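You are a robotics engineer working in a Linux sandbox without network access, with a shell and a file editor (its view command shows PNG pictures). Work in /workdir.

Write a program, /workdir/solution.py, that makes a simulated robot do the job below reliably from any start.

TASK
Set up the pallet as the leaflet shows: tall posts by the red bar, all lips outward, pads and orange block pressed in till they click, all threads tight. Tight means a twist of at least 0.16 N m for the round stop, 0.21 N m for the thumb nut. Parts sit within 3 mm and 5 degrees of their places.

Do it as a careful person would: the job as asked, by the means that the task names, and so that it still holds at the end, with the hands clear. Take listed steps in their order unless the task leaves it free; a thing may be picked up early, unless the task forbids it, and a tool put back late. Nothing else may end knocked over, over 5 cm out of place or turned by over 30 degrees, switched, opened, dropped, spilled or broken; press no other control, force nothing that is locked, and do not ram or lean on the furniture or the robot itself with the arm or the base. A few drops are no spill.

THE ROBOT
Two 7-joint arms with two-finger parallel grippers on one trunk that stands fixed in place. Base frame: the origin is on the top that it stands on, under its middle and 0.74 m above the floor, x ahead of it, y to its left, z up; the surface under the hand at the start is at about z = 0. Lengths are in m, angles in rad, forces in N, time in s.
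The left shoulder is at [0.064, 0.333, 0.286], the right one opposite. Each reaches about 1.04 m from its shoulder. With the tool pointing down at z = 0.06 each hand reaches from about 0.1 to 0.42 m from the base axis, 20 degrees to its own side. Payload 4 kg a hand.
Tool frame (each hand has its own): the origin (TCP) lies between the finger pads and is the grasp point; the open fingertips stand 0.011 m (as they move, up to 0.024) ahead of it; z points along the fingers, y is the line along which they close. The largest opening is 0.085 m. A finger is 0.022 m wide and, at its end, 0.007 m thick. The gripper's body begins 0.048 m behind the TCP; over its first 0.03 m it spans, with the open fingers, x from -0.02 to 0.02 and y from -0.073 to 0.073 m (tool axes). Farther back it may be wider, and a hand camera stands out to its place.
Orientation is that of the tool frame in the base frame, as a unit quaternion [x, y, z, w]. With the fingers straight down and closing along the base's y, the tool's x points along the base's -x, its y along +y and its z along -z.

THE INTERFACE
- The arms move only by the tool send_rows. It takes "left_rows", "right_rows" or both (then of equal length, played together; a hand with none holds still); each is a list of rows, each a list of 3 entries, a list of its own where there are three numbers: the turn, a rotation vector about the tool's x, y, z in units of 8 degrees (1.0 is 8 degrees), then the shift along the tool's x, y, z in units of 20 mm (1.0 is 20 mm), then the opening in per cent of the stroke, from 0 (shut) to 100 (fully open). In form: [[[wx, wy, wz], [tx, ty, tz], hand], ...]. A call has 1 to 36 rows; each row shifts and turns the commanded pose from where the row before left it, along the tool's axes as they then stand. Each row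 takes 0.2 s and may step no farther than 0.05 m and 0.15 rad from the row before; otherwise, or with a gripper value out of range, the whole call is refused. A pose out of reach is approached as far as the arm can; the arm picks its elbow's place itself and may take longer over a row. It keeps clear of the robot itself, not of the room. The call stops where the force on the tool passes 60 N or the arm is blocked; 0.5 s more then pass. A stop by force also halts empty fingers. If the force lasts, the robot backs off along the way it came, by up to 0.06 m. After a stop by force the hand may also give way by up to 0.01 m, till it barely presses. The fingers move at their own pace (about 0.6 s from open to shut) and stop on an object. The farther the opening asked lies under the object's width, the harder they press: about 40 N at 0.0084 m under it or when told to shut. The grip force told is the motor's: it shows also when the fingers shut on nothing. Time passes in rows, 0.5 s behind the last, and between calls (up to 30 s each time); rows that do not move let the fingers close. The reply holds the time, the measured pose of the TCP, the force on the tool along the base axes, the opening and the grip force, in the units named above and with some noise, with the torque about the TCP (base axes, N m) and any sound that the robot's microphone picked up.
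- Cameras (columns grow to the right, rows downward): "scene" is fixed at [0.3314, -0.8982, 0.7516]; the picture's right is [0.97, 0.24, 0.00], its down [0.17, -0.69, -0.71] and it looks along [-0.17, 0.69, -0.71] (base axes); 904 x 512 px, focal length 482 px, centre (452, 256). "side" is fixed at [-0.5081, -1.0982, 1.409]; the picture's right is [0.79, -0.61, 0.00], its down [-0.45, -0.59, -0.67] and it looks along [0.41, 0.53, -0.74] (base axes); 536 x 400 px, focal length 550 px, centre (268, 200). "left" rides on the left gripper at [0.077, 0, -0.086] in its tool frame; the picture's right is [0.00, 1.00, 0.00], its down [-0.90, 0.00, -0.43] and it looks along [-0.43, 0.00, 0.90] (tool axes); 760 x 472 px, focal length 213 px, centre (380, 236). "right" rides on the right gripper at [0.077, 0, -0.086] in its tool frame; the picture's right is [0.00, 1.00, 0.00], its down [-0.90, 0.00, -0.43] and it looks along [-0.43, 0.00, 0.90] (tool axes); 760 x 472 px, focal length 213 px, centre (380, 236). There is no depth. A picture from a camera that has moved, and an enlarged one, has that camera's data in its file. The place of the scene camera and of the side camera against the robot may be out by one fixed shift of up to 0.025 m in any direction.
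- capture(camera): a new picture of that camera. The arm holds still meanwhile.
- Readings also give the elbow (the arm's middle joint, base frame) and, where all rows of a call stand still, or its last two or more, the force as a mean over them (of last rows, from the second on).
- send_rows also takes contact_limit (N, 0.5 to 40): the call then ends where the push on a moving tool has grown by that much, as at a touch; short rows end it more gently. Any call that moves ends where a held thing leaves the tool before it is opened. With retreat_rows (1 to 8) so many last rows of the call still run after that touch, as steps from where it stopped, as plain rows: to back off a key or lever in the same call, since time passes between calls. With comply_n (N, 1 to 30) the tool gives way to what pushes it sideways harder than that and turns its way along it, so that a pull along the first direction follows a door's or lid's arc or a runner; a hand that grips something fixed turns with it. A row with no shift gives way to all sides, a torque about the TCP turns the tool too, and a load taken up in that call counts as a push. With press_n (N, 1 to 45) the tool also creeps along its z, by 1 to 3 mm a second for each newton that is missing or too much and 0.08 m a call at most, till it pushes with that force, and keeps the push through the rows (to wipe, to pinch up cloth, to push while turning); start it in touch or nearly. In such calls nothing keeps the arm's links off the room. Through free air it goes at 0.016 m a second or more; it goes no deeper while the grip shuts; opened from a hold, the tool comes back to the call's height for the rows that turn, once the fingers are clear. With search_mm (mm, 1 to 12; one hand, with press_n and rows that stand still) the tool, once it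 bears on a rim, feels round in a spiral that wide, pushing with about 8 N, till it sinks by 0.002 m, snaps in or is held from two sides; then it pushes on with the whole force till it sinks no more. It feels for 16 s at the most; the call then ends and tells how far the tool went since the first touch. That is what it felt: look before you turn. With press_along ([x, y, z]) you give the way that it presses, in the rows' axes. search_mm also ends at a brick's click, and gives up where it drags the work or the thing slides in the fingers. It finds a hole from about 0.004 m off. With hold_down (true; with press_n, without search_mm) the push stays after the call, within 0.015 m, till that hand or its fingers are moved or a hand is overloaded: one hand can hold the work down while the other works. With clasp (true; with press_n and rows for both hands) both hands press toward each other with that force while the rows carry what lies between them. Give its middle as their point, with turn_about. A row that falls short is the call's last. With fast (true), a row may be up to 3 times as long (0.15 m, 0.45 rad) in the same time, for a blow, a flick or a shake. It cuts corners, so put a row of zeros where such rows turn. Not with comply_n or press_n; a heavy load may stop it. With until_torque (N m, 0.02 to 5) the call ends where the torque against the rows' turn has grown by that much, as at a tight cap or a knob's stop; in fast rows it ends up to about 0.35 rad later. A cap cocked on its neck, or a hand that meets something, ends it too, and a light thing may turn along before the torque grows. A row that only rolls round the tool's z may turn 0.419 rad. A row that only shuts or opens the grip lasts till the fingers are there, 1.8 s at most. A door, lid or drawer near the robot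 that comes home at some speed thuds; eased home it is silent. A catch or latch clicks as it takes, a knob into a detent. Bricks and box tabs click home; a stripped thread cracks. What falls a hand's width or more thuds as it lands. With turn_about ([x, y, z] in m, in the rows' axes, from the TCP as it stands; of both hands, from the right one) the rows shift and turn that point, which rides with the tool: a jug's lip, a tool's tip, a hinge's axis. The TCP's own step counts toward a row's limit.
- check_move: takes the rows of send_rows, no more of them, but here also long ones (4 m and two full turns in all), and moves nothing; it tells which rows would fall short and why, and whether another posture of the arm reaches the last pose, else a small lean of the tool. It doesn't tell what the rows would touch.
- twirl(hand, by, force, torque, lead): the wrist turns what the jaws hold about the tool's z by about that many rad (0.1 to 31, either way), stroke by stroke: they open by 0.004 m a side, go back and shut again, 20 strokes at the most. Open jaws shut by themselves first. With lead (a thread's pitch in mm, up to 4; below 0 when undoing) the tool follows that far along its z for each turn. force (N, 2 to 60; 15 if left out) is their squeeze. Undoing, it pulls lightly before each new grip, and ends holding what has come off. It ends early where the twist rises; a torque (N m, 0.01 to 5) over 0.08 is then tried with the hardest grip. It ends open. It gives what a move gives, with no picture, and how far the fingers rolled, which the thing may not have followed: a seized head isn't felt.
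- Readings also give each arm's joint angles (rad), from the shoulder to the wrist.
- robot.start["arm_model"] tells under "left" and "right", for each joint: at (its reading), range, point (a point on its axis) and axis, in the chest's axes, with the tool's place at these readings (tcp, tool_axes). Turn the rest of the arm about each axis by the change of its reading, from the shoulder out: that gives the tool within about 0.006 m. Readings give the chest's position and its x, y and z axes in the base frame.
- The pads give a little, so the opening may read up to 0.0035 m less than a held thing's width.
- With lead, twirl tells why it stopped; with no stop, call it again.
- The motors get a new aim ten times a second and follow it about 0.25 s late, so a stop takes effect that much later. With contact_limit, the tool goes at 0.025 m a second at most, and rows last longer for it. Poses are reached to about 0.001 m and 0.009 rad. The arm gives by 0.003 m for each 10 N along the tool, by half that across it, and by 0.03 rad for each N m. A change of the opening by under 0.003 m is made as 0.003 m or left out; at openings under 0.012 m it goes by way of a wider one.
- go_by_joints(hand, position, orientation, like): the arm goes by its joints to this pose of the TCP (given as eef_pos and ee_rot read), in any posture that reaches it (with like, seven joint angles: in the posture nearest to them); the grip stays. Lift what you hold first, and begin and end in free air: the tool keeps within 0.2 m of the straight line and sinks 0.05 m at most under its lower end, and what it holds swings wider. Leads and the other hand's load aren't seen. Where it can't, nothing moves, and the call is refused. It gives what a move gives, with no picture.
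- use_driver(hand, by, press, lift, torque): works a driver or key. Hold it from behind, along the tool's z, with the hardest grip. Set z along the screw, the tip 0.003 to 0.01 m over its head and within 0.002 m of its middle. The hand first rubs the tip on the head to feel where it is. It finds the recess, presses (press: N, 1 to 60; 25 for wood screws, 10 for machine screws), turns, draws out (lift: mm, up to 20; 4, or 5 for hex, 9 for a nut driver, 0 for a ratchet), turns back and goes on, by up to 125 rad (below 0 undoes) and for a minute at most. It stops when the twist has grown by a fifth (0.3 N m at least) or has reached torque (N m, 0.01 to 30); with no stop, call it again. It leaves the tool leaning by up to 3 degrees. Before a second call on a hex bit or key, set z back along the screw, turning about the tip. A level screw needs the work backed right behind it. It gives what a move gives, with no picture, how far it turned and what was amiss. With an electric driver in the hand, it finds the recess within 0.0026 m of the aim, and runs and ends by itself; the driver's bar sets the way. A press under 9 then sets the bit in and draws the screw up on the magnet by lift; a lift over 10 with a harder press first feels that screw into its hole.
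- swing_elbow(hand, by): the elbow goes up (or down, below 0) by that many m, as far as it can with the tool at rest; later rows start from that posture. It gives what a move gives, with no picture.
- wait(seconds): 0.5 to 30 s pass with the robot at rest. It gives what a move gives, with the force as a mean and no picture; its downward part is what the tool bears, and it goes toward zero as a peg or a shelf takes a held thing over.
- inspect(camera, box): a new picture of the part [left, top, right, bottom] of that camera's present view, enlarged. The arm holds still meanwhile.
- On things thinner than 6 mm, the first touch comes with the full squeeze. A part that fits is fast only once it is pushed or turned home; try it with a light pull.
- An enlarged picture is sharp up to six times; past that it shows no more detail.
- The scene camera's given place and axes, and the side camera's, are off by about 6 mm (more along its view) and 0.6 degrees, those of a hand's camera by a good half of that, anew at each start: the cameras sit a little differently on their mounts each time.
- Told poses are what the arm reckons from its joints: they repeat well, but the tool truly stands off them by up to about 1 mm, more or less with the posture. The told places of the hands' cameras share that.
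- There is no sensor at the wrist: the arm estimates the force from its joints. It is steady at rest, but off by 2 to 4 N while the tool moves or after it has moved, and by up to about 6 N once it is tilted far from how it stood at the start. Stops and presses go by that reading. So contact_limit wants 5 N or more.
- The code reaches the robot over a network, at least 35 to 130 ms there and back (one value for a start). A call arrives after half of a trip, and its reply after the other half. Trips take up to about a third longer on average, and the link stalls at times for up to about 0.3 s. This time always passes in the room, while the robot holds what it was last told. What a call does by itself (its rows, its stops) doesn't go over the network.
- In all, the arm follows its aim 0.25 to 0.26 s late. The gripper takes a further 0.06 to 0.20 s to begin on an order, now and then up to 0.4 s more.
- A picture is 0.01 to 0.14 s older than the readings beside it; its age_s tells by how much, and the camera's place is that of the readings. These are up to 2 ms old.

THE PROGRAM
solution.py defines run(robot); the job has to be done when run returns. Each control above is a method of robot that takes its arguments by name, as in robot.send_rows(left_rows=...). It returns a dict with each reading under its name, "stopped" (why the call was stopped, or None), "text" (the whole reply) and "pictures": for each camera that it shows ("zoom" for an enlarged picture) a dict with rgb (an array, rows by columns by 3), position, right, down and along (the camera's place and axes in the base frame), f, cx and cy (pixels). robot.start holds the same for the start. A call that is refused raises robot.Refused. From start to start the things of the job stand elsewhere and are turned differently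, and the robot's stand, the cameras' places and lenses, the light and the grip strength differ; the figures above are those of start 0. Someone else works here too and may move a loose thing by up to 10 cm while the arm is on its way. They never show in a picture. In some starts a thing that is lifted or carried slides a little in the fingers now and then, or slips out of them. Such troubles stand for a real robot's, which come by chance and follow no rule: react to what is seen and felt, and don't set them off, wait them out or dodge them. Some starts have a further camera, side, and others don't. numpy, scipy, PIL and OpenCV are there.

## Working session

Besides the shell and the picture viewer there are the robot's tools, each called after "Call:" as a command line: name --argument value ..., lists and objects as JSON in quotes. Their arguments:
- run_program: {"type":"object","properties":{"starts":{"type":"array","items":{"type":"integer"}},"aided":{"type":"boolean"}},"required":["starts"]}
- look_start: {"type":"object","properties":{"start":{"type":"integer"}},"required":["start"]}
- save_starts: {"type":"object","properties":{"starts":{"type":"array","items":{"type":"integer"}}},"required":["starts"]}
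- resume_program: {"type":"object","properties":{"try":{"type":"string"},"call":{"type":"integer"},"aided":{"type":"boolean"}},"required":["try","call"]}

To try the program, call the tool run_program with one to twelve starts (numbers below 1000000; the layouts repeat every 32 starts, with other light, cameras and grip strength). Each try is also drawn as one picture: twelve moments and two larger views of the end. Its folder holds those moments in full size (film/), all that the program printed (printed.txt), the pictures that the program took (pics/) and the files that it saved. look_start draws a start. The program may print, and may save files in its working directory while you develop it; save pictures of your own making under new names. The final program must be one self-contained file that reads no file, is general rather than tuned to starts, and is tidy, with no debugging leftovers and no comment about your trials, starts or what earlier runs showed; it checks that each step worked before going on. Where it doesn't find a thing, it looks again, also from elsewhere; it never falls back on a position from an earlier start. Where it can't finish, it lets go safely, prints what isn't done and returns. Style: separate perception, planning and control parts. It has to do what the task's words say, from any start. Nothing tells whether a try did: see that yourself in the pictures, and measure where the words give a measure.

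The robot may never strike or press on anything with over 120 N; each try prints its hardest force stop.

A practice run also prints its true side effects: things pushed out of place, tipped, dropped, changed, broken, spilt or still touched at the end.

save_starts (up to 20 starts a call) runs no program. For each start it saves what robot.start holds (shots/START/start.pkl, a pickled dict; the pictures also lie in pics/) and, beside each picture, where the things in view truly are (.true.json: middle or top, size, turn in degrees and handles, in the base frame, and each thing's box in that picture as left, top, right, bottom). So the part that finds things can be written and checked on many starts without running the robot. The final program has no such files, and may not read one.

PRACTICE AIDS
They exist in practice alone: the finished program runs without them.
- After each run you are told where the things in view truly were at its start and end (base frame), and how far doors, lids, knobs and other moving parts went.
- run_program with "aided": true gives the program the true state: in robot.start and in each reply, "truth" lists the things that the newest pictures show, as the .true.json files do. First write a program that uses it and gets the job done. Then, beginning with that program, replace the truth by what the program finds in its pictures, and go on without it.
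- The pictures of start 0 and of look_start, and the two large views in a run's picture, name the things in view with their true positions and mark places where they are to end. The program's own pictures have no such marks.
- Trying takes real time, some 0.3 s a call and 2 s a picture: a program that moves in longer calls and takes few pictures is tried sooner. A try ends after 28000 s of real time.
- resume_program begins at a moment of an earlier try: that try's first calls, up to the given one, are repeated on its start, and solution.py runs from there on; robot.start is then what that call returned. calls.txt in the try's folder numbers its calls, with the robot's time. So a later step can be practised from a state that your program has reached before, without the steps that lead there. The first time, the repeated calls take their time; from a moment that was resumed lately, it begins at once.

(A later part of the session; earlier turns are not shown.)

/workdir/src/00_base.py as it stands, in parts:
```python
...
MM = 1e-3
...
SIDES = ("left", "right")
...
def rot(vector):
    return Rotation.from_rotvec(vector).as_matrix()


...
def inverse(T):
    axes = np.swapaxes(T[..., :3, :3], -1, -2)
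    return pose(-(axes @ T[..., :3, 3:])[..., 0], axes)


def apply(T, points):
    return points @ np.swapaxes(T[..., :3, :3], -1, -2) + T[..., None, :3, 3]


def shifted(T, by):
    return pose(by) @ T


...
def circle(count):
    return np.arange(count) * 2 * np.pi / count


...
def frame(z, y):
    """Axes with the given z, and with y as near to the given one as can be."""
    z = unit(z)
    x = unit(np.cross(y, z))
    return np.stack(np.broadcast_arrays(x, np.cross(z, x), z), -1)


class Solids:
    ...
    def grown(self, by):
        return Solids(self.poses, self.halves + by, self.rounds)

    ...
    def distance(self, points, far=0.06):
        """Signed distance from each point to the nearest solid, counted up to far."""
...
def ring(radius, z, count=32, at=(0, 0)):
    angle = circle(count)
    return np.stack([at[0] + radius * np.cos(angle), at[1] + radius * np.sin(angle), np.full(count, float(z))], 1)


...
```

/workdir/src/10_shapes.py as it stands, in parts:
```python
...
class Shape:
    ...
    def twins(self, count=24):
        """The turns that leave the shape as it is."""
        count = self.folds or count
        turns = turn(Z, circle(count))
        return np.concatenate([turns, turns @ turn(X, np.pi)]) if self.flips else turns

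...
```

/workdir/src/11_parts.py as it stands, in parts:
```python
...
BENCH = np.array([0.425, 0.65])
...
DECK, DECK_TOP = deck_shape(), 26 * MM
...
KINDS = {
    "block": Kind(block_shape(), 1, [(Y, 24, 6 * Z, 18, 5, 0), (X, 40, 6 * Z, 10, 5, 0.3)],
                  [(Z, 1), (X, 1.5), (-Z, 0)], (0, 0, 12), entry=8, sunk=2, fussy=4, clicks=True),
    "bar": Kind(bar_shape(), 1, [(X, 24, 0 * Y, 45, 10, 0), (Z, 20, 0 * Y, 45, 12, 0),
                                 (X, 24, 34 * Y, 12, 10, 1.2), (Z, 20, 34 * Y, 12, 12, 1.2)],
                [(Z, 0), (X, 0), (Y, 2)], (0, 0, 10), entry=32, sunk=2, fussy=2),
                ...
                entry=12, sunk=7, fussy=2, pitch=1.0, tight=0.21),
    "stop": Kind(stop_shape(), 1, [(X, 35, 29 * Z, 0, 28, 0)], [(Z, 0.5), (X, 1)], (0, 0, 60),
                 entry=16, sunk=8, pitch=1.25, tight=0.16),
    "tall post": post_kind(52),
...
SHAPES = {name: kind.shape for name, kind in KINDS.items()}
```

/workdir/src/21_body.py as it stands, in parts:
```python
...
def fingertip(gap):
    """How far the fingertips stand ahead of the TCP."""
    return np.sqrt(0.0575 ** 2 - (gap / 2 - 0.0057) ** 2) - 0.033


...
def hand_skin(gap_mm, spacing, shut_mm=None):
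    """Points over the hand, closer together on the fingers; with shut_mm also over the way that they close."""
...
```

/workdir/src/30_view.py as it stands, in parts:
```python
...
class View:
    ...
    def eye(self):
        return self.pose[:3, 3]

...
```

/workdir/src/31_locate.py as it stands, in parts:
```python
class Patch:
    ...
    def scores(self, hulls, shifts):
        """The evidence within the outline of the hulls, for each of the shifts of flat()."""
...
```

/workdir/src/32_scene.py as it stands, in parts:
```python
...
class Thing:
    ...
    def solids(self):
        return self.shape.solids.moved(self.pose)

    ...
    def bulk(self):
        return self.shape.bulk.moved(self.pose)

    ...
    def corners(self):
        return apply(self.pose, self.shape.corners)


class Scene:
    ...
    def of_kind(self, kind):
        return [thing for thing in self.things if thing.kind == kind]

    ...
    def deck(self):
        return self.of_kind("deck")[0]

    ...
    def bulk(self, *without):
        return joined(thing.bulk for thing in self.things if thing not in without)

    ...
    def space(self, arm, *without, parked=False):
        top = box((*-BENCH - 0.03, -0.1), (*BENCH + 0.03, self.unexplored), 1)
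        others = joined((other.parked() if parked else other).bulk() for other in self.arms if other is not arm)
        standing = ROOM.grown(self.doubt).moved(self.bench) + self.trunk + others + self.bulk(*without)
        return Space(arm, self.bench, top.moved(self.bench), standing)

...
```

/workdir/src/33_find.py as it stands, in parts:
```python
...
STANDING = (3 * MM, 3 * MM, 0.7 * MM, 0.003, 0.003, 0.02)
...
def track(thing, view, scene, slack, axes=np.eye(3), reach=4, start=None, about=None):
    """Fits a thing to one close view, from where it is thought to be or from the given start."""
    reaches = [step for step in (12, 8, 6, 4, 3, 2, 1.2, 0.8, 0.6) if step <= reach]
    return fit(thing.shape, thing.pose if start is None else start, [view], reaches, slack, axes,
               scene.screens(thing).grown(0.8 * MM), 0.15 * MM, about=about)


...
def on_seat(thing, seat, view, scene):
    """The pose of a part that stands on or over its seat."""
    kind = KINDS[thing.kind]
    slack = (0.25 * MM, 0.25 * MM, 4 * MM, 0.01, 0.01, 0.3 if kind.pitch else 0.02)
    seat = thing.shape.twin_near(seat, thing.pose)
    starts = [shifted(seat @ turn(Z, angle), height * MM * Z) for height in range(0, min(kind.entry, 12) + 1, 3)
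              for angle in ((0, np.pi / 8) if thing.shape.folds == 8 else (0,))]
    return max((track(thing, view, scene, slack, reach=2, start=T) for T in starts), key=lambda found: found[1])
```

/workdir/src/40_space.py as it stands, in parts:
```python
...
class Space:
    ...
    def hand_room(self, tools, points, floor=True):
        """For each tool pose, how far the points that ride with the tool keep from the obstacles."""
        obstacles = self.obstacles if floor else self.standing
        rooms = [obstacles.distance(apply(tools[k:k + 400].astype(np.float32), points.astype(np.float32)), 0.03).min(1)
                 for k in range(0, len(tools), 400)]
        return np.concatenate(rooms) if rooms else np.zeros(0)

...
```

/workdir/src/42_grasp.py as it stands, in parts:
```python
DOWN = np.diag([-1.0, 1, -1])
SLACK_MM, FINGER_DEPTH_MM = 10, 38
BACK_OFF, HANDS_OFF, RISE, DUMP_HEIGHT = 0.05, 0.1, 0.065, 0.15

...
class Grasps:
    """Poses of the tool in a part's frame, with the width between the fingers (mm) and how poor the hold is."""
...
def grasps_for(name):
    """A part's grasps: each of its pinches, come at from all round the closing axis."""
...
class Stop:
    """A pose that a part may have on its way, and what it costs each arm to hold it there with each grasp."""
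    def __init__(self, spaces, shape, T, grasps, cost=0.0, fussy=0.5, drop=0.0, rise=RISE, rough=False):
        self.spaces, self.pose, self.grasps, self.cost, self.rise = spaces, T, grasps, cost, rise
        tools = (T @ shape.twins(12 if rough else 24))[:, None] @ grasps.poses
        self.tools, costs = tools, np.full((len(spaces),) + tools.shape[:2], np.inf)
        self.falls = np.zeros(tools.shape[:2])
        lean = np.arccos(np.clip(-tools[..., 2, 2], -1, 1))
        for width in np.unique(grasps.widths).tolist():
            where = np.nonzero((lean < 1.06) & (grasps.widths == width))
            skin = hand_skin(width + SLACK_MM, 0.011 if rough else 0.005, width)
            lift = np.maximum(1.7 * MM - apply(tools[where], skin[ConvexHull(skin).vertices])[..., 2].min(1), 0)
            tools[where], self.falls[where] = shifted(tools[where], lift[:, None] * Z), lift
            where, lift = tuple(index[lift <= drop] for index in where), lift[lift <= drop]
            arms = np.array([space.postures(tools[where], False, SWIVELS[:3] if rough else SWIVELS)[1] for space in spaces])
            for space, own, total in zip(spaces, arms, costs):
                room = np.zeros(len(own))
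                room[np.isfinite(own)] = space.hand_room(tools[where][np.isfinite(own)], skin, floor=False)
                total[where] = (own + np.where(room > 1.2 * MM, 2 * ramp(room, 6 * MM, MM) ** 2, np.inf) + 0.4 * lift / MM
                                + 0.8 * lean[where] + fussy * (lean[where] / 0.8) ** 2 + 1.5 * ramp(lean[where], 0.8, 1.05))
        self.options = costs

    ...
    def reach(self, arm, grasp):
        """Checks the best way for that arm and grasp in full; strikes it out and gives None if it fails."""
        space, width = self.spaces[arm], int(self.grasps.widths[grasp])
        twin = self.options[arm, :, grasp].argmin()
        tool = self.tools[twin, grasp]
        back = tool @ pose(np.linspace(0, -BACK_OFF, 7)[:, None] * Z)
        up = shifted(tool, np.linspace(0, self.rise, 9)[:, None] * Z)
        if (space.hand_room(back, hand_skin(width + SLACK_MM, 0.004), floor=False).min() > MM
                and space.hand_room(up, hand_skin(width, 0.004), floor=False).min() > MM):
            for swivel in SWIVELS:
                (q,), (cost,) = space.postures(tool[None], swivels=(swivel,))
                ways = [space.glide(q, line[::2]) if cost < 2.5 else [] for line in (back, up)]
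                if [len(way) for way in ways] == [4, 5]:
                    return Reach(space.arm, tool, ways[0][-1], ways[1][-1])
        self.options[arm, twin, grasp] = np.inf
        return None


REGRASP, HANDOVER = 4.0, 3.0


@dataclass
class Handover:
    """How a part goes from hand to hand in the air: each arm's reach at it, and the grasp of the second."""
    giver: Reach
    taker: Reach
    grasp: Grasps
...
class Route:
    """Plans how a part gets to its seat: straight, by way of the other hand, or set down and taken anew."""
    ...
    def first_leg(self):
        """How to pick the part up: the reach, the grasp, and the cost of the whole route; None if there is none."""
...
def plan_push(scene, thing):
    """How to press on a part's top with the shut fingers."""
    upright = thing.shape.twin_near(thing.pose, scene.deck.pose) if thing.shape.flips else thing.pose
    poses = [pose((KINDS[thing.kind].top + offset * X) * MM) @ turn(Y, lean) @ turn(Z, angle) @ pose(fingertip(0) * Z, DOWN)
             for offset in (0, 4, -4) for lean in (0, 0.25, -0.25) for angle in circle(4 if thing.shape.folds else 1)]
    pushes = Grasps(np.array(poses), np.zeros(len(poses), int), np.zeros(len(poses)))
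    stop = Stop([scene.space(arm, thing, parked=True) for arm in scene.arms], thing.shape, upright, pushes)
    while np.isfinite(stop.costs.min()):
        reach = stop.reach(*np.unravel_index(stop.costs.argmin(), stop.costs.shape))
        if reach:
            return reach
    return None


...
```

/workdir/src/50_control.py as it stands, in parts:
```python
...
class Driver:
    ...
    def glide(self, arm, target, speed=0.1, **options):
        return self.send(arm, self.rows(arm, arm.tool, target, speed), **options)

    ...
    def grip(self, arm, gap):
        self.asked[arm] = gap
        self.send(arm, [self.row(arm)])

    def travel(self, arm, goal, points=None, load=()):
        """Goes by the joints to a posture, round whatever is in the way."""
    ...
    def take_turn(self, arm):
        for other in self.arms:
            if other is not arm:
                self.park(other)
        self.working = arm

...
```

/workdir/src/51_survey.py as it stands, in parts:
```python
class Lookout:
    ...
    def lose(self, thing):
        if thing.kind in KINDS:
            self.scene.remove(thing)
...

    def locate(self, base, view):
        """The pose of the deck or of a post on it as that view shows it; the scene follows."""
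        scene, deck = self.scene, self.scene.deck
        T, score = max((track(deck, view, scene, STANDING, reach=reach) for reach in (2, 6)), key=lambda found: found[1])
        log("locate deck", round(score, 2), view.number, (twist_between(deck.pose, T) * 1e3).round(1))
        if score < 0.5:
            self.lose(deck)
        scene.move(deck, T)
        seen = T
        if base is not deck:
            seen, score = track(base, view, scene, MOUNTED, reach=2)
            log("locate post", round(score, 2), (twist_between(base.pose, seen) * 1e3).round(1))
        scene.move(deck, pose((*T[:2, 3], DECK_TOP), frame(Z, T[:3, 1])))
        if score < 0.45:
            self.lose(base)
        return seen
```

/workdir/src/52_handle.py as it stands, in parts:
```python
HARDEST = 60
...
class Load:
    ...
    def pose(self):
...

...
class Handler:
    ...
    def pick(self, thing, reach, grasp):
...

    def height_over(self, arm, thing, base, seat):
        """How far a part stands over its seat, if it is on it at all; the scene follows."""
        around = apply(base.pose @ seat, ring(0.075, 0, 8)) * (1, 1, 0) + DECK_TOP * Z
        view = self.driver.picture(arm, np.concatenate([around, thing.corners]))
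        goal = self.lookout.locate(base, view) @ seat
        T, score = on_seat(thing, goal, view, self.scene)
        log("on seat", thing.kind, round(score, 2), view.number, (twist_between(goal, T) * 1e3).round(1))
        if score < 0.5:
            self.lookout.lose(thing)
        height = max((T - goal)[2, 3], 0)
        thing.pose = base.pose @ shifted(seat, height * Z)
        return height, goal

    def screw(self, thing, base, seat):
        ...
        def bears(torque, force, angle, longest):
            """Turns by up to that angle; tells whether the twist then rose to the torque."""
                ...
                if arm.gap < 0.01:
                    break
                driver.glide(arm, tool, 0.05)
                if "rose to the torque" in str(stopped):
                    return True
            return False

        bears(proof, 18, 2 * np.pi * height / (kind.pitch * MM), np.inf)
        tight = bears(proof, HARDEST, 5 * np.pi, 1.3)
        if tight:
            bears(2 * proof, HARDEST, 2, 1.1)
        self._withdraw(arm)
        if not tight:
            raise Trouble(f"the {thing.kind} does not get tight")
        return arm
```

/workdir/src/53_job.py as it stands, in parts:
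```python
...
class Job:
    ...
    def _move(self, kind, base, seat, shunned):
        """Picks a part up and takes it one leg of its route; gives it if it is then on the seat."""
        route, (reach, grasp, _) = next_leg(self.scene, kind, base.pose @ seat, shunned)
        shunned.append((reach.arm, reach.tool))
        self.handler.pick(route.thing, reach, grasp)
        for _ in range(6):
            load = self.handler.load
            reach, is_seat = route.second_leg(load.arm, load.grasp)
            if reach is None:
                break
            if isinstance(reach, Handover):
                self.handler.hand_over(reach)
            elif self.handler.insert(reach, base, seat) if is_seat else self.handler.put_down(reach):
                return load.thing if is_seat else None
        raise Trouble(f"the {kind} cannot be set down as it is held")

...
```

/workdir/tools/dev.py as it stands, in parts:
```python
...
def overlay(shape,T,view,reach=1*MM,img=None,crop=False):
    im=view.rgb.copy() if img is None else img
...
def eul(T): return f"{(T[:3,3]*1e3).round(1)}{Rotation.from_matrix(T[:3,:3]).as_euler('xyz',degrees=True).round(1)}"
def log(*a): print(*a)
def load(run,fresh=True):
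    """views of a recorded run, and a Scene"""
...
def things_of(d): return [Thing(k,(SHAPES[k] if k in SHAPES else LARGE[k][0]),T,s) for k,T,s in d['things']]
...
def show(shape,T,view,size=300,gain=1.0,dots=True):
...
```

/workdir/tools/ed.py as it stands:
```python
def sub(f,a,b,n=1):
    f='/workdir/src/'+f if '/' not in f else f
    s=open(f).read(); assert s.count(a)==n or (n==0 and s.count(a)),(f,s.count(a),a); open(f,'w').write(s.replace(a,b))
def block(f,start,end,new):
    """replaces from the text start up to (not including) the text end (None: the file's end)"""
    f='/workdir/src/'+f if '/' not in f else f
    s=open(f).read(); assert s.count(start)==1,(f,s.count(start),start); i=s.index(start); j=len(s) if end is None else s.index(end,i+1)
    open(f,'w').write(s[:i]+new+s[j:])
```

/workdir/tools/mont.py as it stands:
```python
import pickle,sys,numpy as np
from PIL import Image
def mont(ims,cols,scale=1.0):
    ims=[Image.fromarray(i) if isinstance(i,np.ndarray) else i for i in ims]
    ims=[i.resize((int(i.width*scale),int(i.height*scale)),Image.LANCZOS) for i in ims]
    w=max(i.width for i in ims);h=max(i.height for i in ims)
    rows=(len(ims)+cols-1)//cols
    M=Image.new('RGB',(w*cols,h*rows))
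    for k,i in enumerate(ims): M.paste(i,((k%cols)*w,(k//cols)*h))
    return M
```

```bash
cd /workdir && export PYTHONPATH=$PYTHONPATH:tools OMP_NUM_THREADS=1 && python3 - <<'E'
from ed import *
sub('11_parts.py','''[(X, 35, 29 * Z, 0, 28, 0)], [(Z, 0.5), (X, 1)], (0, 0, 60),
                 entry=16,''','''[(X, 35, 29 * Z, 0, 28, 0), (Z, 60, 30 * Z, 10, 10, 6)], [(Z, 0.5), (X, 1)],
                 (0, 0, 60), entry=16,''')
sub('42_grasp.py','BACK_OFF, HANDS_OFF, RISE, DUMP_HEIGHT = 0.05, 0.1, 0.065, 0.15','BACK_OFF, HANDS_OFF, RISE, DUMP_HEIGHT, SHOVE = 0.05, 0.1, 0.065, 0.15, 0.05')
sub('42_grasp.py','tools = (T @ shape.twins(12 if rough else 24))[:, None] @ grasps.poses','tools = (T @ shape.twins(12 if rough else 24) if shape else T[None])[:, None] @ grasps.poses')
sub('42_grasp.py','''        self.options[arm, twin, grasp] = np.inf
        return None

''','''        self.options[arm, twin, grasp] = np.inf
        return None

    def easiest(self):
        """The best reach of all that bears checking, or None."""
        while np.isfinite(self.costs.min(initial=np.inf)):
            reach = self.reach(*np.unravel_index((self.costs + self.grasps.costs).argmin(), self.costs.shape))
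            if reach:
                return reach
        return None

''')
block('42_grasp.py','    stop = Stop([scene.space(arm, thing, parked=True) for arm in scene.arms], thing.shape, upright, pushes)',None,'''    return Stop([scene.space(arm, thing, parked=True) for arm in scene.arms], thing.shape, upright, pushes).easiest()


def shoves(body, way):
    """Poses of the shut fingers from which they meet the points of a body as they go that way."""
    axes = frame(Z, np.cross(Z, way))
    local, tips, costs = body @ axes, [], []
    low, high = local.min(0), local.max(0)
    for aside, height in itertools.product(np.linspace(low[1], high[1], 9)[1:-1], np.arange(low[2], high[2] - 3 * MM, 3 * MM)):
        met = local[(np.abs(local[:, 1] - aside) < 5 * MM) & (local[:, 2] > height + 2 * MM), 0]
        if len(met):
            tips.append(axes @ (met.min() - 0.018, aside, height + fingertip(0)))
            costs.append(60 * abs(aside - local[:, 1].mean()) + 60 * height)
    tools = pose(np.reshape(tips, (-1, 1, 3)), axes @ rot(circle(4)[:, None] * Z) @ DOWN).reshape(-1, 4, 4)
    return Grasps(tools, np.zeros(len(tools), int), np.repeat(costs, 4))


def plan_shove(scene, thing):
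    """How to shove a part out of a tight place: the reach where that begins, and the way; None if there is none."""
    others, skin = scene.bulk(thing) + scene.trunk, hand_skin(0, 0.005)
    body, halo = (thing.solids.grown(by).skin(4 * MM) for by in (0, 0.025))
    body, halo = (points[points[:, 2] > thing.corners[:, 2].min() + 3 * MM] for points in (body, halo))
    spaces = [scene.space(arm, thing, parked=True) for arm in scene.arms]

    def crowding(way):
        beyond = (np.abs(apply(inverse(scene.bench), halo + 2 * way)[:, :2]) > BENCH).any(1)
        return (others.distance(halo + way) < 0).mean() + beyond.mean()

    for way in sorted(ring(SHOVE, 0, 24), key=crowding):
        steps = np.linspace(0, way, 7)[:, None]
        rooms = others.distance(body + steps).min(1)
        if rooms.min() > min(rooms[0], 0) - MM and crowding(way) <= crowding(0 * way):
            starts = shoves(body, way)
            starts = starts[thing.solids.distance(apply(starts.poses, skin)).min(1) > 2 * MM]
            starts = starts[np.min([spaces[0].hand_room(starts.poses, skin) for skin in [skin]], 0) > -1]
            starts = starts[others.distance(apply(shifted(starts.poses, steps), skin)).min((0, 2)) > 1.5 * MM]
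            reach = Stop(spaces, None, np.eye(4), starts).easiest()
            if reach:
                return reach, way
    return None


def next_leg(scene, kind, seat, shunned):
    """What to move next for a seat, its route and the first leg of that.

    That is the part of that kind that is easiest to mount, or else one that is in the way.
    If none of these can be picked up, there is no route.
    """
    loose = [thing for thing in scene.things if thing.kind in KINDS and not thing.base]
    way_in = apply(shifted(seat, np.array([0, 0.015, 0.03])[:, None] * Z), SHAPES[kind].solids.skin(5 * MM))
    blocking = [thing for thing in loose if thing.solids.distance(way_in).min() < 2 * MM][:1]
    wanted = [thing for thing in blocking or loose if thing.kind == kind]
    legs = []
    for thing in wanted:
        route = Route(scene, thing, seat, shunned)
        legs.append((thing, route, route.first_leg()))
        if legs[-1][2] and legs[-1][2][2] < 0.7 * REGRASP:
            break
    if any(leg for _, _, leg in legs):
        return min(legs, key=lambda item: item[2][2] if item[2] else np.inf)
    needed = np.concatenate([way_in] + [thing.solids.skin(5 * MM) for thing in blocking + wanted])
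    gaps = {thing: thing.solids.distance(needed).min() for thing in loose if thing not in wanted}
    for thing in sorted(gaps, key=gaps.get):
        route = Route(scene, thing, None, shunned) if gaps[thing] < 0.035 else None
        leg = route and route.first_leg()
        if leg:
            return thing, route, leg
    return (blocking + wanted)[0], None, None
''')
sub('42_grasp.py','''            starts = starts[np.min([spaces[0].hand_room(starts.poses, skin) for skin in [skin]], 0) > -1]
''','')
sub('52_handle.py','''    def height_over(self''','''    def shove(self, thing):
        """Pushes a part that cannot be gripped to where there is more room; it then has to be found anew."""
        driver, plan = self.driver, plan_shove(self.scene, thing)
        log("shove", plan and (eul(plan[0].tool), plan[1]))
        if plan:
            reach, way = plan
            arm = reach.arm
            driver.take_turn(arm)
            driver.grip(arm, 0)
            driver.travel(arm, reach.raised)
            if not driver.glide(arm, reach.tool, 0.025, contact_limit=7):
                log("shoved", driver.glide(arm, shifted(reach.tool, way), 0.015, contact_limit=7), arm.force)
                driver.glide(arm, shifted(arm.tool, -0.1 * way))
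            driver.glide(arm, shifted(arm.tool, RISE * Z))
        self.lookout.lose(thing)

    def height_over(self''')
sub('53_job.py','''        route, (reach, grasp, _) = next_leg(self.scene, kind, base.pose @ seat, shunned)
        shunned.append((reach.arm, reach.tool))
        self.handler.pick(route.thing, reach, grasp)
''','''        thing, route, leg = next_leg(self.scene, kind, base.pose @ seat, shunned)
        if not route:
            return self.handler.shove(thing)
        reach, grasp, _ = leg
        shunned.append((reach.arm, reach.tool))
        self.handler.pick(thing, reach, grasp)
''')
sub('53_job.py','return load.thing if is_seat else None','return thing if is_seat else None')
E
cat > /tmp/t1.py <<'E'
exec(open('/workdir/tools/dev.py').read())
views,sc,d=load('029_start22',False); sc.things=things_of(d); sc.bench=d['bench']; sc.unexplored=0; sc.doubt=0.01
for t in sc.things:
    if t.kind in('block','bar','nut'): t.base=sc.deck
    print(t.kind,eul(t.pose))
t0=time.time(); print(len(grasps_for('stop').costs),(grasps_for('stop').widths==60).sum(),time.time()-t0)
S=sc.deck.pose@pose((0.112,0,0))
t0=time.time(); th,route,leg=next_leg(sc,'stop',S,[]); print(th.kind,route,leg and leg[1].widths,time.time()-t0)
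t0=time.time(); p=plan_shove(sc,sc.of_kind('stop')[0]); print(p and (p[0].arm.side,eul(p[0].tool),p[1]),time.time()-t0)
E
python3 /tmp/t1.py
```

```text
leaflet [571.4  29.3  -0. ][  0.  -0. -85.]
deck [ 244.3 -127.1   26. ][  0.    0.  176.9]
pad board [ 289.7 -405.9   -0. ][-0.   0.  89.8]
post holder [299.6 198.2  -0. ][-0.  -0.   3.3]
nut [ 370.6 -161.9   46. ][  0.    0.  176.9]
pad [192.6  38.8   7.1][ -0.   -0.1 150. ]
tall post [341.6 244.8  18. ][  0.    0.  -86.7]
pad [292.5  38.7   7.2][ 0.3 -0.1 88.2]
pad [ 324.1 -537.     7. ][  -0.    -0.  -104.9]
short post [111.9  98.2  11.9][ 0.2 -0.1 89.6]
tall post [401.7 153.1  17. ][-38.3  90.    0. ]
short post [ 86.5 232.5  12. ][  -0.     0.  -112.7]
block [ 252.3 -127.5   26. ][  0.    0.  176.9]
bar [ 372.1 -134.    36. ][  0.    0.  176.9]
nut [ 373.6 -106.    46. ][  0.    0.  176.9]
stop [ 284.  -232.3   17.5][-90.    3.1  93.5]
pad [390.8  38.1  11. ][179.6   0.4  59.8]
258 158 0.11592340469360352
plan left [434.1 479.1  17.5][ 45. -90.   0.] cost 13.8 grasp [ 4.   6.1 30. ][90.  0. -0.] 6.0 pick 0.0
stop <__main__.Route object at 0x7f456193e900> [60] 3.363770008087158
('left', '[ 293.4 -211.4   54.3][180.   0.  30.]', array([-0.043, -0.025,  0.   ])) 0.38930344581604004<sys>:0: UserWarning: Gimbal lock detected. Setting third angle to zero since it is not possible to uniquely determine all angles.
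/workdir/src/42_grasp.py:398: UserWarning: Gimbal lock detected. Setting third angle to zero since it is not possible to uniquely determine all angles.
  legs.append((thing, route, route.first_leg()))
```

```bash
cd /workdir && cat exp/drop.py; grep -vE "there\?|from |locate deck|hop" runs/029_start25/log.txt | cut -c1-200 | awk '{split($1,a,"s/"); if (a[1]>800 && a[1]<1150) print}' | head -70
```

```text
def run(robot):
    job=Job(robot); sc=job.scene; d=job.driver; marks=[]
    try:
        job.lookout.survey()
        rng=np.random.default_rng(int(abs(sc.deck.pose[0,3])*1e4))
        kinds=[('tall post','stop'),('short post','tall post'),('stop','short post')][rng.integers(3)]
        for kind,x in zip(kinds,(-75,55)):
            place,angle=[(p,a) for k,p,a in DECK_STEPS if k==kind][0]
            route,(reach,grasp,_)=next_leg(sc,kind,sc.deck.pose@pose(np.array(place)*MM,rot(angle*Z)),[])
            job.handler.pick(route.thing,reach,grasp)
            arm=reach.arm; P=apply(sc.deck.pose,np.array([[x*MM,rng.uniform(-0.03,0.03),0.095]]))[0]
            tools=pose(P,rot(circle(12)[:,None]*Z)@arm.tool[:3,:3]); q,c=sc.space(arm,route.thing,parked=True).postures(tools)
            job.handler._carry(q[c.argmin()])
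            d.grip(arm,0.085); job.handler.load=None; sc.things.remove(route.thing); d.glide(arm,shifted(arm.tool,0.06*Z)); sc.unexplored=0.1
        for arm in d.arms: d.park(arm)
        ground,views=sc.around(sc.deck.middle,0.22),[]
        job.lookout._overlook(d.arms,ground[::len(ground)//200+1],views,2,0.38); marks.append([v.number for v in views])
        close=[]
        targets=apply(sc.deck.pose,np.array([(-75,0,15),(55,0,15)])*MM)
        for _ in range(4):
            arm=d.stand(d.arms,targets,close,0.3)
            close+=[d.picture(arm,t+ring(0.08,0,8)) for t in targets]
        marks.append([v.number for v in close])
    except Exception: log(traceback.format_exc()); print('CRASH')
    finally:
        log('end',marks,resource.getrusage(0).ru_maxrss//1024,'MB cpu',round(time.process_time())); dump(robot,things=[(t.kind,t.pose,t.score) for t in sc.things],bench=sc.bench,marks=marks)
808s/467 twirl None 0.3 18 [-0.9  1.7 -1.1] 2.5 41.2 
821s/473 twirl None 0.3 18 [-0.8  1.4  0.9] 2.51 41.6 
834s/478 twirl None 0.3 18 [-0.9  1.6  0.8] 2.49 41.6 
848s/483 twirl None 0.3 18 [-0.8  1.6  0.4] 2.5 41.6 
859s/488 twirl None 0.3 60 [-0.3  0.4  0.9] 1.3 41.6 
869s/492 twirl None 0.3 60 [-0.2  0.9 -0.1] 1.3 41.6 
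879s/496 twirl None 0.3 60 [ 0.2  0.7 -0.7] 1.3 41.2 
889s/501 twirl None 0.3 60 [-0.5  0.6  0.6] 1.3 42.0 
899s/506 twirl None 0.3 60 [ 0.4  0.4 -0.3] 1.3 41.2 
909s/511 twirl None 0.3 60 [-0.3  0.8 -0.7] 1.3 42.0 
919s/516 twirl None 0.3 60 [0.2 0.8 0.1] 1.3 41.2 
929s/520 twirl None 0.3 60 [ 0.3  0.4 -0. ] 1.3 42.0 
939s/525 twirl None 0.3 60 [-0.3  1.1  0.2] 1.3 41.2 
949s/530 twirl None 0.3 60 [-0.9 -0.1 -0. ] 1.3 42.0 
959s/535 twirl None 0.3 60 [-0.8  0.1  1. ] 1.3 41.2 
969s/540 twirl None 0.3 60 [-0.9  0.1 -0.1] 1.31 42.0 
979s/545 twirl None 0.3 60 [-0.9 -0.   0.3] 1.3 41.2 
983s/546 TROUBLE nut the nut does not get tight
984s/547 on seat nut 0.69 114 [-0.7  0.8 -2.9 -3.1 -3.7 18.5]
989s/550 on seat nut 0.73 115 [-0.7  0.7 -2.9 -3.7 -4.4 21.5]
1012s/559 twirl None 0.3 18 [0.7 1.4 0.1] 1.62 42.4 
1028s/567 twirl the twist at the wrist ros 0.3 60 [ 0.4  1.1 -0.5] 0.07 41.2 
1045s/575 twirl None 0.6 60 [0.9 0.8 0.4] 1.1 41.2 
1064s/584 twirl None 0.6 60 [0.3 0.9 0. ] 1.08 41.2 
1069s/586 on seat nut 0.63 116 [ -0.6   0.8  -3.4  -4.2  -3.7 163.7]
1069s/586 ===== stop
1069s/586 plan right Stop cost 2.8 grasp [  0.  -12.2  52.5][180. -45.  90.] 0.1 pick 1.1
1081s/591 confirm stop 0.9 118 [ 0.8  0.3 -1.7  5.8 -4.3  0.9]
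1085s/592 descent None [-0.   1.   0.2  4.5 -5.5 -6. ] [1.3 0.3 0.9]
1088s/592 gripped stop 34.9 [1.61 0.01 0.6 ] 33.0
1091s/596 in hand 0.88 119 [-0.1  0.5  0.1 -1.4  4.  -2.6] 34.9
1102s/600 in hand 0.89 120 [ 1.5 -0.4  0.6  1.3 26.6  4.1] 34.9
1105s/602 in hand 0.95 122 [ 0.8  0.3  0.3  0.2 13.   1.7] 34.9
1109s/604 press 7 {} off [ 0.6 -0.6  5.5] [ 0.5   1.21 -0.91]  None
1111s/605 press 7 {} off [ 0.6 -0.6  5.5] [0.35 0.41 3.59]  None
1116s/607 on seat stop 0.94 123 [  -0.1   -0.1    5.9   -0.1   -0.1 2369.6]
1131s/612 on seat stop 0.86 124 [-0.1 -0.   5.6 -0.4  0.2 58.5]
1145s/617 twirl None 0.25 18 [ 1.1 -0.8  0.2] 2.5 51.7 
```

```bash
cd /workdir && grep -vE "there\?|from |hop" runs/029_start25/log.txt | cut -c1-200 | awk '{split($1,a,"s/"); if (a[1]>330 && a[1]<810) print}' | head -70; grep -h "on seat nut" runs/029_start*/log.txt | awk '{print $5, $7,$8,$9,$10}' | tr -d '[' | column -c 200
```

```text
332s/262 gripped bar 23.9 [ 1.14 -0.18  1.44] 33.2
336s/264 in hand 0.95 92 [-0.6  0.5 -0.   0.1 -6.9  6.4] 23.9
350s/270 in hand 0.94 93 [ 0.1 -1.2  0.1 -2.5  6.3  0.2] 23.9
350s/271 locate deck 0.91 94 [ 1.   1.   0.1 -0.4 -0.1 -0.2]
352s/272 in hand 0.94 95 [-0.4  0.1  0.1  0.6 -1.8 -0. ] 23.9
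352s/272 locate deck 0.94 95 [-0.2  0.3  0.2  0.1 -0.2  0.8]
356s/274 press 7 {} off [ 0.2 -0.5 23.2] [ 1.55 -0.38  1.9 ]  None
358s/275 press 7 {} off [ 0.6 -0.7 20.6] [1.67 0.42 7.02]  None
361s/276 press 7 {} off [ 0.7 -0.7 20.6] [1.57 0.64 8.82]  None
371s/280 locate deck 0.94 96 [ 0.  -0.3  0.2 -0.3  0.1 -0.5]
371s/280 on seat bar 0.86 96 [   0.1    0.3   -0.3    1.7   -2.9 3140.2]
371s/280 ===== nut
371s/281 plan right Stop cost 0.3 grasp [ 0.  0. 34.][180.    0.  112.5] 0.3 pick 0.0
388s/287 confirm nut 0.84 98 [-1.3 -0.1  0.   0.9  0.1  1.4]
391s/288 descent None [-0.5  0.5 -0.3  1.  -2.7 -2. ] [ 0.9  1.9 -0.4]
394s/289 gripped nut 27.6 [ 1.07  1.72 -0.34] 32.9
398s/291 in hand 0.91 99 [-0.  -0.6 -0.  -0.2 -3.7  1.5] 27.6
402s/294 in hand 0.91 100 [-0.4  0.1 -0.   1.5  1.1  2.2] 27.6
402s/294 locate deck 0.92 101 [-0.2 -1.   0.1 -0.6  0.4  0.5]
405s/296 in hand 0.91 102 [ 0.1 -0.2  0.   0.9 -2.   1.2] 27.6
405s/296 locate deck 0.88 102 [-0.3  0.4  0.2  0.2  0.2 -1.9]
409s/298 press 7 {} off [ 0.2 -0.3  5.7] [0.11 0.29 3.3 ]  None
411s/299 press 7 {} off [ 0.2 -0.3  5.7] [-0.02 -0.26  5.68]  None
417s/301 locate deck 0.92 103 [-0.  -0.1  0.1 -0.5  0.4  0.6]
417s/302 on seat nut 0.94 103 [ 0.   0.   5.5  0.1 -0.  -9.9]
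426s/305 locate deck 0.96 104 [-0.7  0.4  0.6  0.   0.8  0.1]
426s/305 on seat nut 0.84 104 [  0.1   0.1   5.4   0.6   0.6 -12.6]
438s/310 twirl None 0.3 18 [ 0.8 -0.8 -0.3] 2.5 41.6 
451s/316 twirl None 0.3 18 [ 0.6 -0.7 -0.6] 2.5 41.2 
464s/322 twirl None 0.3 18 [ 0.4 -0.6 -0.7] 2.5 40.7 
478s/328 twirl None 0.3 18 [ 0.6 -0.8 -1.5] 2.5 41.2 
491s/333 twirl None 0.3 18 [ 0.6 -0.6 -0.1] 2.49 41.6 
504s/338 twirl None 0.3 18 [ 0.4 -0.7 -0.1] 2.5 41.6 
517s/344 twirl None 0.3 18 [ 0.6 -0.9  0.1] 2.5 41.2 
531s/350 twirl None 0.3 18 [ 0.7 -0.8 -0.6] 2.5 41.2 
544s/355 twirl None 0.3 18 [ 0.9 -0.7 -0.8] 2.5 41.6 
557s/361 twirl None 0.3 18 [ 1.1 -0.8 -1.7] 2.5 42.0 
570s/366 twirl None 0.3 18 [ 1.3 -0.8  0.3] 2.5 41.6 
584s/372 twirl None 0.3 18 [ 1.5 -0.9 -0.3] 2.5 41.2 
597s/377 twirl None 0.3 18 [ 1.7 -0.9  0. ] 2.49 41.6 
610s/383 twirl None 0.3 18 [ 1.7 -1.1 -0.9] 2.5 42.0 
622s/388 twirl None 0.3 60 [ 0.8  0.4 -1. ] 1.3 41.6 
632s/392 twirl None 0.3 60 [ 0.7  0.1 -0.4] 1.3 41.6 
649s/400 twirl the twist at the wrist ros 0.3 60 [-0.7  0.2  0.5] 0.23 41.2 
659s/404 twirl None 0.6 60 [ 0.3 -0.4 -0.4] 1.09 42.0 
670s/409 twirl None 0.6 60 [ 0.3 -0.1 -0.3] 1.1 42.0 
675s/411 locate deck 0.96 105 [ 0.  -0.5  0.4 -0.1  0.6  1. ]
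675s/411 on seat nut 0.8 105 [ -0.    0.1  -0.4   0.6   0.6 210.2]
675s/411 ===== nut
675s/412 plan left Stop cost 1.0 grasp [-1.5  3.7 34. ][180.    0.  112.5] 0.4 pick 0.0
697s/418 confirm nut 0.88 107 [ 0.   0.2  0.1 -1.1 -0.3  5.8]
700s/419 descent None [ 0.  -0.1  0.8 -4.1  0.9 -0.9] [1.4 1.  1.8]
703s/420 gripped nut 27.6 [ 1.65  1.71 -0.18] 32.4
707s/422 in hand 0.92 108 [ -0.2   1.6  -0.    6.    6.2 -13.7] 27.6
714s/426 in hand 0.91 109 [ 0.6 -0.6  0.   2.3 -1.2 -6.8] 27.6
714s/426 locate deck 0.95 110 [ 1.7  0.9  0.1  0.1 -0.2 -0.4]
717s/428 in hand 0.9 111 [-0.1 -0.4 -0.   1.  -1.4 -0.6] 27.6
717s/428 locate deck 0.93 111 [ 0.1 -0.2  0.2 -0.2  0.1 -0.2]
721s/429 press 7 {} off [-0.1 -0.   6.2] [1.89 1.39 2.97]  None
723s/430 press 7 {} off [-0.4  0.5  5.3] [1.91 2.91 7.13]  None
729s/433 locate deck 0.87 112 [ 0.1 -0.   0.2  0.  -0.2  2.1]
729s/433 on seat nut 0.9 112 [   -0.     -0.      6.     -0.4    -0.  -1557.7]
742s/437 locate deck 0.79 113 [ 0.5 -0.9  0.4 -0.1  0.7  0.2]
742s/437 on seat nut 0.79 113 [-0.8  0.7  3.1 -3.8 -5.7 -2.6]
755s/444 twirl None 0.3 18 [ 0.1  1.4 -0.2] 2.5 40.7 
768s/450 twirl None 0.3 18 [-0.   1.7 -0.5] 2.5 41.2 
781s/455 twirl None 0.3 18 [-0.8  1.8 -1. ] 2.5 41.6 
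795s/460 twirl None 0.3 18 [-0.8  1.7  1.5] 2.5 41.6 
808s/467 twirl None 0.3 18 [-0.9  1.7 -1.1] 2.5 41.2 bash: column: command not found
```

```bash
cd /workdir && export PYTHONPATH=$PYTHONPATH:tools OMP_NUM_THREADS=1 && cat > /tmp/t2.py <<'E'
exec(open('/workdir/tools/dev.py').read())
views,sc,d=load('029_start25',False); sc.things=things_of(d); sc.bench=d['bench']; sc.unexplored=0; sc.doubt=0.01
sc.things=[t for t in sc.things if t.kind in ('deck','nut','bar','block')]
ims=[]
for n in (112,113):
    v=views[n]; T,s=track(sc.deck,v,sc,STANDING,reach=2); print(n,v.camera,eul(T),s,v.eye)
    im=overlay(DECK,T,v)
    for t in sc.things:
        if t.kind in('nut','bar'): im=overlay(t.shape,T@inverse(sc.deck.pose)@t.pose,v,img=im)
    ims.append(im)
cv2.imwrite('view/v.png',np.hstack(ims)[...,::-1])
E
python3 /tmp/t2.py; grep -n "STANDING\|MOUNTED" src/33_find.py | head; grep -n "^def track" -A22 src/33_find.py
```

```text
112 left [285.9  31.   26.2][  0.  -0. -87.] 0.9455821098131726 [0.287 0.084 0.217]
113 right [285.   30.5  26.4][ -0.   0. -87.] 0.7889190422990188 [0.195 0.208 0.225]
200:STANDING = (3 * MM, 3 * MM, 0.7 * MM, 0.003, 0.003, 0.02)
201:MOUNTED = (0.6 * MM, 0.6 * MM, 0.15 * MM, 0.003, 0.003, 0.01)
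207:def track(thing, view, scene, slack, axes=np.eye(3), reach=4, start=None, about=None):
208-    """Fits a thing to one close view, from where it is thought to be or from the given start."""
209-    reaches = [step for step in (12, 8, 6, 4, 3, 2, 1.2, 0.8, 0.6) if step <= reach]
210-    return fit(thing.shape, thing.pose if start is None else start, [view], reaches, slack, axes,
211-               scene.screens(thing).grown(0.8 * MM), 0.15 * MM, about=about)
212-
213-
214-def in_hand(thing, tool, gap, view, scene):
215-    """The pose of a held part: near to where it was in the fingers, unless it has slid down or swung."""
216-    firm, score = track(thing, view, scene, HELD, tool[:3, :3], 2)
217-    aside = abs((apply(firm, thing.shape.middle[None])[0] - thing.middle) @ tool[:3, 0])
218-    if score > 0.82 and aside < 1.2 * MM:
219-        return firm, score
220-    for nudge in ring(1.5 * MM, 0, 6) @ tool[:3, :3].T if score < 0.75 else ():
221-        T, fitness = track(thing, view, scene, HELD, tool[:3, :3], 2, shifted(thing.pose, nudge))
222-        if fitness > score + 0.03:
223-            firm, score, aside = T, fitness, abs((T - thing.pose)[:3, 3] @ tool[:3, 0])
224-    face = apply(tool, ground_grid((-0.01, fingertip(gap) - 0.035), (0.0101, fingertip(gap)), 2 * MM).reshape(-1, 3)[:, [0, 2, 1]])
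225-    depth = thing.solids.distance(face)
226-    pinch = pose(face[depth < max(depth.min() + MM, 0)].mean(0), tool[:3, :3])
227-    axes = frame(tool[:3, 1], Z)[:, [0, 2, 1]] * (-1, 1, 1)
228-    starts = [shifted(pinch @ turn(Y, angle) @ inverse(pinch) @ thing.pose, -drop * MM * Z)
229-              for angle in ((0,) if score > 0.6 else (0, 0.25, -0.25)) for drop in (2, 6, 11)]
```

View /workdir/view/v.png

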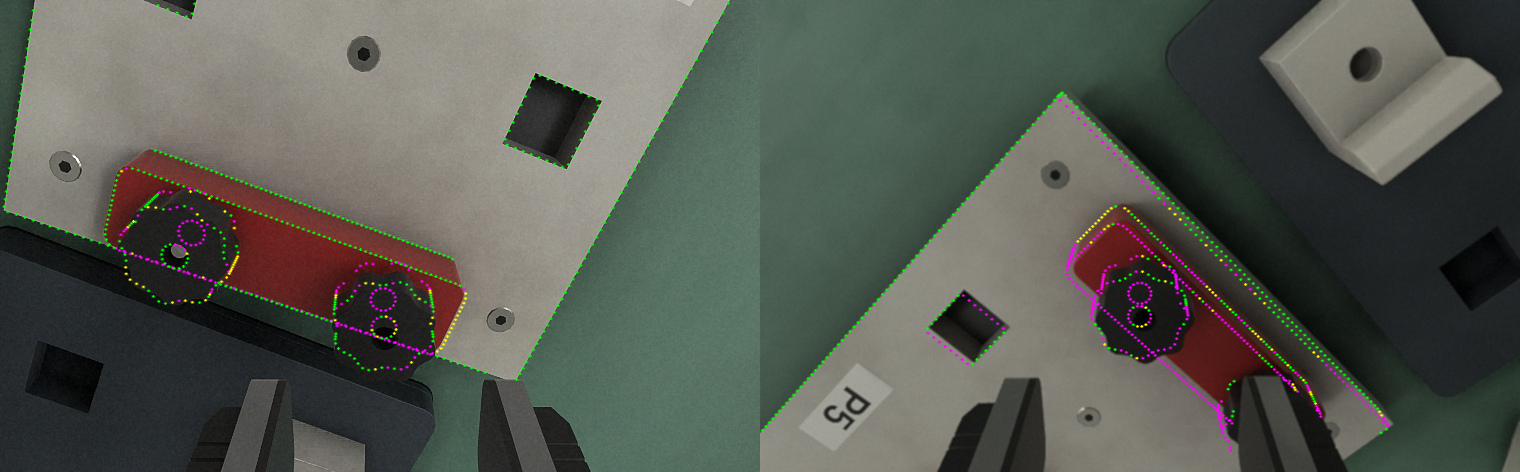

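```bash
cd /workdir && export PYTHONPATH=$PYTHONPATH:tools OMP_NUM_THREADS=1 && cat > /tmp/t3.py <<'E'
exec(open('/workdir/tools/dev.py').read())
import re
tot=imp=0
for run in sys.argv[1:]:
    views,sc,d=load(run,False); allt=things_of(d); sc.bench=d['bench']; sc.unexplored=0; sc.doubt=0.01
    deck=[t for t in allt if t.kind=='deck'][0]
    lines=open(f'runs/{run}/log.txt').read().splitlines()
    done=[]
    for l in lines:
        m=re.search(r'===== (.*)',l)
        if m: done.append(m[1])
        m=re.search(r'locate deck (\S+) (\d+)',l)
        if not m or float(m[1])>0.88: continue
        sc.things=[deck]+[t for t in allt if t.kind in done[:-1] and t.kind!='pad']
        v=views[int(m[2])]; t0=time.time()
        T,s=max((track(deck,v,sc,STANDING,reach=r) for r in (2,6)),key=lambda f:f[1]); t1=time.time()
        T2,s2=max((track(deck,v,sc,STANDING,reach=2,start=shifted(T,n)) for n in ring(2*MM,0,6)),key=lambda f:f[1])
        tot+=1
        if s2>s+0.02 or abs(s-float(m[1]))>0.08: print(run,m[2],done[-1],m[1],round(s,2),round(s2,2),((T2-T)[:3,3]*1e3).round(1),round(t1-t0,2),round(time.time()-t1,2))
print(tot)
E
python3 /tmp/t3.py 029_start25 029_start16 029_start26 029_start13 029_start27
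```

```text
029_start25 113 nut 0.79 0.79 0.85 [-0.1  2.1  0.2] 0.05 0.07
029_start25 114 nut 0.78 0.78 0.88 [-0.1  2.2  0.2] 0.04 0.08
029_start25 115 nut 0.79 0.79 0.88 [-0.1  2.1  0.2] 0.05 0.08
029_start25 116 nut 0.78 0.79 0.88 [-0.1  2.2  0.2] 0.04 0.07
029_start25 121 stop 0.75 0.49 0.5 [-0.3  0.1  0.3] 0.04 0.06
029_start25 122 stop 0.8 0.67 0.67 [-0.4  0.   0.1] 0.04 0.05
029_start25 145 short post 0.83 0.74 0.74 [0.  0.1 0.1] 0.05 0.08
029_start25 146 short post 0.87 0.76 0.76 [0.  0.1 0.1] 0.04 0.08
029_start16 118 stop 0.6 0.41 0.39 [ 0.1 -0.6  0. ] 0.04 0.06
029_start16 119 stop 0.74 0.49 0.5 [ 0.  -0.1  0.2] 0.04 0.06
029_start16 120 stop 0.85 0.63 0.63 [-0.1 -0.2  0.2] 0.04 0.06
029_start26 132 tall post 0.82 0.58 0.58 [-0.1  0.1  0.2] 0.04 0.08
029_start26 146 short post 0.85 0.73 0.73 [0. 0. 0.] 0.04 0.08
029_start26 147 short post 0.87 0.73 0.73 [-0. -0. -0.] 0.04 0.07
029_start26 152 short post 0.88 0.6 0.61 [ 0.  0. -0.] 0.04 0.07
029_start13 149 short post 0.88 0.72 0.72 [-0.2  0.1  0.2] 0.04 0.07
029_start13 150 short post 0.87 0.74 0.75 [-0.1  0.1  0.2] 0.04 0.07
029_start27 144 tall post 0.84 0.62 0.62 [ 0.  -0.1  0. ] 0.04 0.06
029_start27 165 short post 0.85 0.65 0.69 [ 0.1 -0.6  0.1] 0.04 0.06
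029_start27 166 short post 0.8 0.68 0.69 [0.  0.1 0.1] 0.04 0.06
63
```

```bash
cd /workdir && export PYTHONPATH=$PYTHONPATH:tools OMP_NUM_THREADS=1 && python3 - <<'E'
from ed import *
sub('51_survey.py','''        T, score = max((track(deck, view, scene, STANDING, reach=reach) for reach in (2, 6)), key=lambda found: found[1])
''','''        T, score = best_of(track(deck, view, scene, STANDING, reach=reach) for reach in (2, 6))
        again, better = best_of(track(deck, view, scene, STANDING, reach=2, start=shifted(T, by)) for by in ring(2 * MM, 0, 6))
        if better > score + 0.02:
            T, score = again, better
''')
sub('33_find.py','def track(','''def best_of(fits):
    """The best of some poses with their scores."""
    return max(fits, key=lambda found: found[1])


def track(''')
sub('33_find.py','''    return max((track(thing, view, scene, slack, reach=2, start=T) for T in starts), key=lambda found: found[1])''','''    return best_of(track(thing, view, scene, slack, reach=2, start=T) for T in starts)''')
sub('52_handle.py','tight = bears(proof, HARDEST, 5 * np.pi, 1.3)','tight = bears(proof, HARDEST, 7 * np.pi, 1.3)')
E
grep -n "key=lambda" src/3*.py; grep -H "on seat" runs/029_start*/log.txt | sed 's/tall post/tall/;s/short post/short/' | awk '$5<0.68' | cut -c6-120
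```

```text
src/31_locate.py:48:    for _, T in sorted(found, key=lambda item: -item[0]):
src/32_scene.py:21:    bench = max(found, key=lambda item: item[0])[1]
src/33_find.py:75:        starts = [max(starts, key=lambda start: start[:3, 1] @ scene.bench[:3, 0])]
src/33_find.py:99:    sizes = {SHAPES[kind].colour: SHAPES[kind].radius for kind in sorted(kinds, key=lambda kind: -SHAPES[kind].radius)}
src/33_find.py:116:            lump = max(near, key=lambda members: left[members].sum())
src/33_find.py:147:    floor = min(FLOORS, key=lambda z: abs(z - foot))
src/33_find.py:209:    return max(fits, key=lambda found: found[1])
src/33_find.py:237:                       key=lambda item: item[1], default=(firm, score))
029_start13/log.txt:1047s/573 on seat stop 0.65 127 [ -0.1  -0.    5.   -1.7   3.6 -23.4]
029_start13/log.txt:1221s/646 on seat stop 0.57 128 [-0.2 -0.  -0.1 -1.7  3.1 85.9]
029_start16/log.txt:1034s/566 on seat stop 0.6 121 [  0.1   0.1   5.3   1.2   0.  -38. ]
029_start16/log.txt:1213s/643 on seat stop 0.6 122 [  0.1   0.2  -0.2   2.9   0.  -31.1]
029_start25/log.txt:1069s/586 on seat nut 0.63 116 [ -0.6   0.8  -3.4  -4.2  -3.7 163.7]
029_start26/log.txt:988s/538 on seat nut 0.59 111 [  0.    0.   -0.1  -0.1  -0.  715.9]
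029_start26/log.txt:1273s/649 on seat stop 0.61 126 [  -0.2   -0.1    0.7   -2.     3.  -136.6]
```

```bash
cd /workdir && export PYTHONPATH=$PYTHONPATH:tools OMP_NUM_THREADS=1 && cat > /tmp/t2.py <<'E'
exec(open('/workdir/tools/dev.py').read())
ims=[]
for run,n,kind in (('029_start13',128,'stop'),('029_start16',122,'stop'),('029_start26',111,'nut'),('029_start26',126,'stop')):
    views,sc,d=load(run,False); sc.things=things_of(d); sc.bench=d['bench']; sc.unexplored=0; sc.doubt=0.01
    sc.things=[t for t in sc.things if t.kind in ('deck','nut','bar','block','stop')]
    v=views[n]; T,s=track(sc.deck,v,sc,STANDING,reach=4)
    th=min(sc.of_kind(kind),key=lambda t:np.linalg.norm(t.middle-v.arms[SIDES.index(v.camera)][1][:3,3]))
    T2,s2=on_seat(th,T@inverse(sc.deck.pose)@th.pose,v,sc); print(run,n,s,s2)
    ims.append(np.vstack([show(th.shape,T2,v,380,dots=False),show(th.shape,T2,v,380)]))
cv2.imwrite('view/v.png',np.hstack(ims)[...,::-1])
E
python3 /tmp/t2.py
```

```text
029_start13 128 0.857479933138707 0.5525570861146061
029_start16 122 0.795641842017971 0.6061745660529667
029_start26 111 0.8716453156986909 0.6032177302670119
029_start26 126 0.8961304179541184 0.6085404909054974
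```

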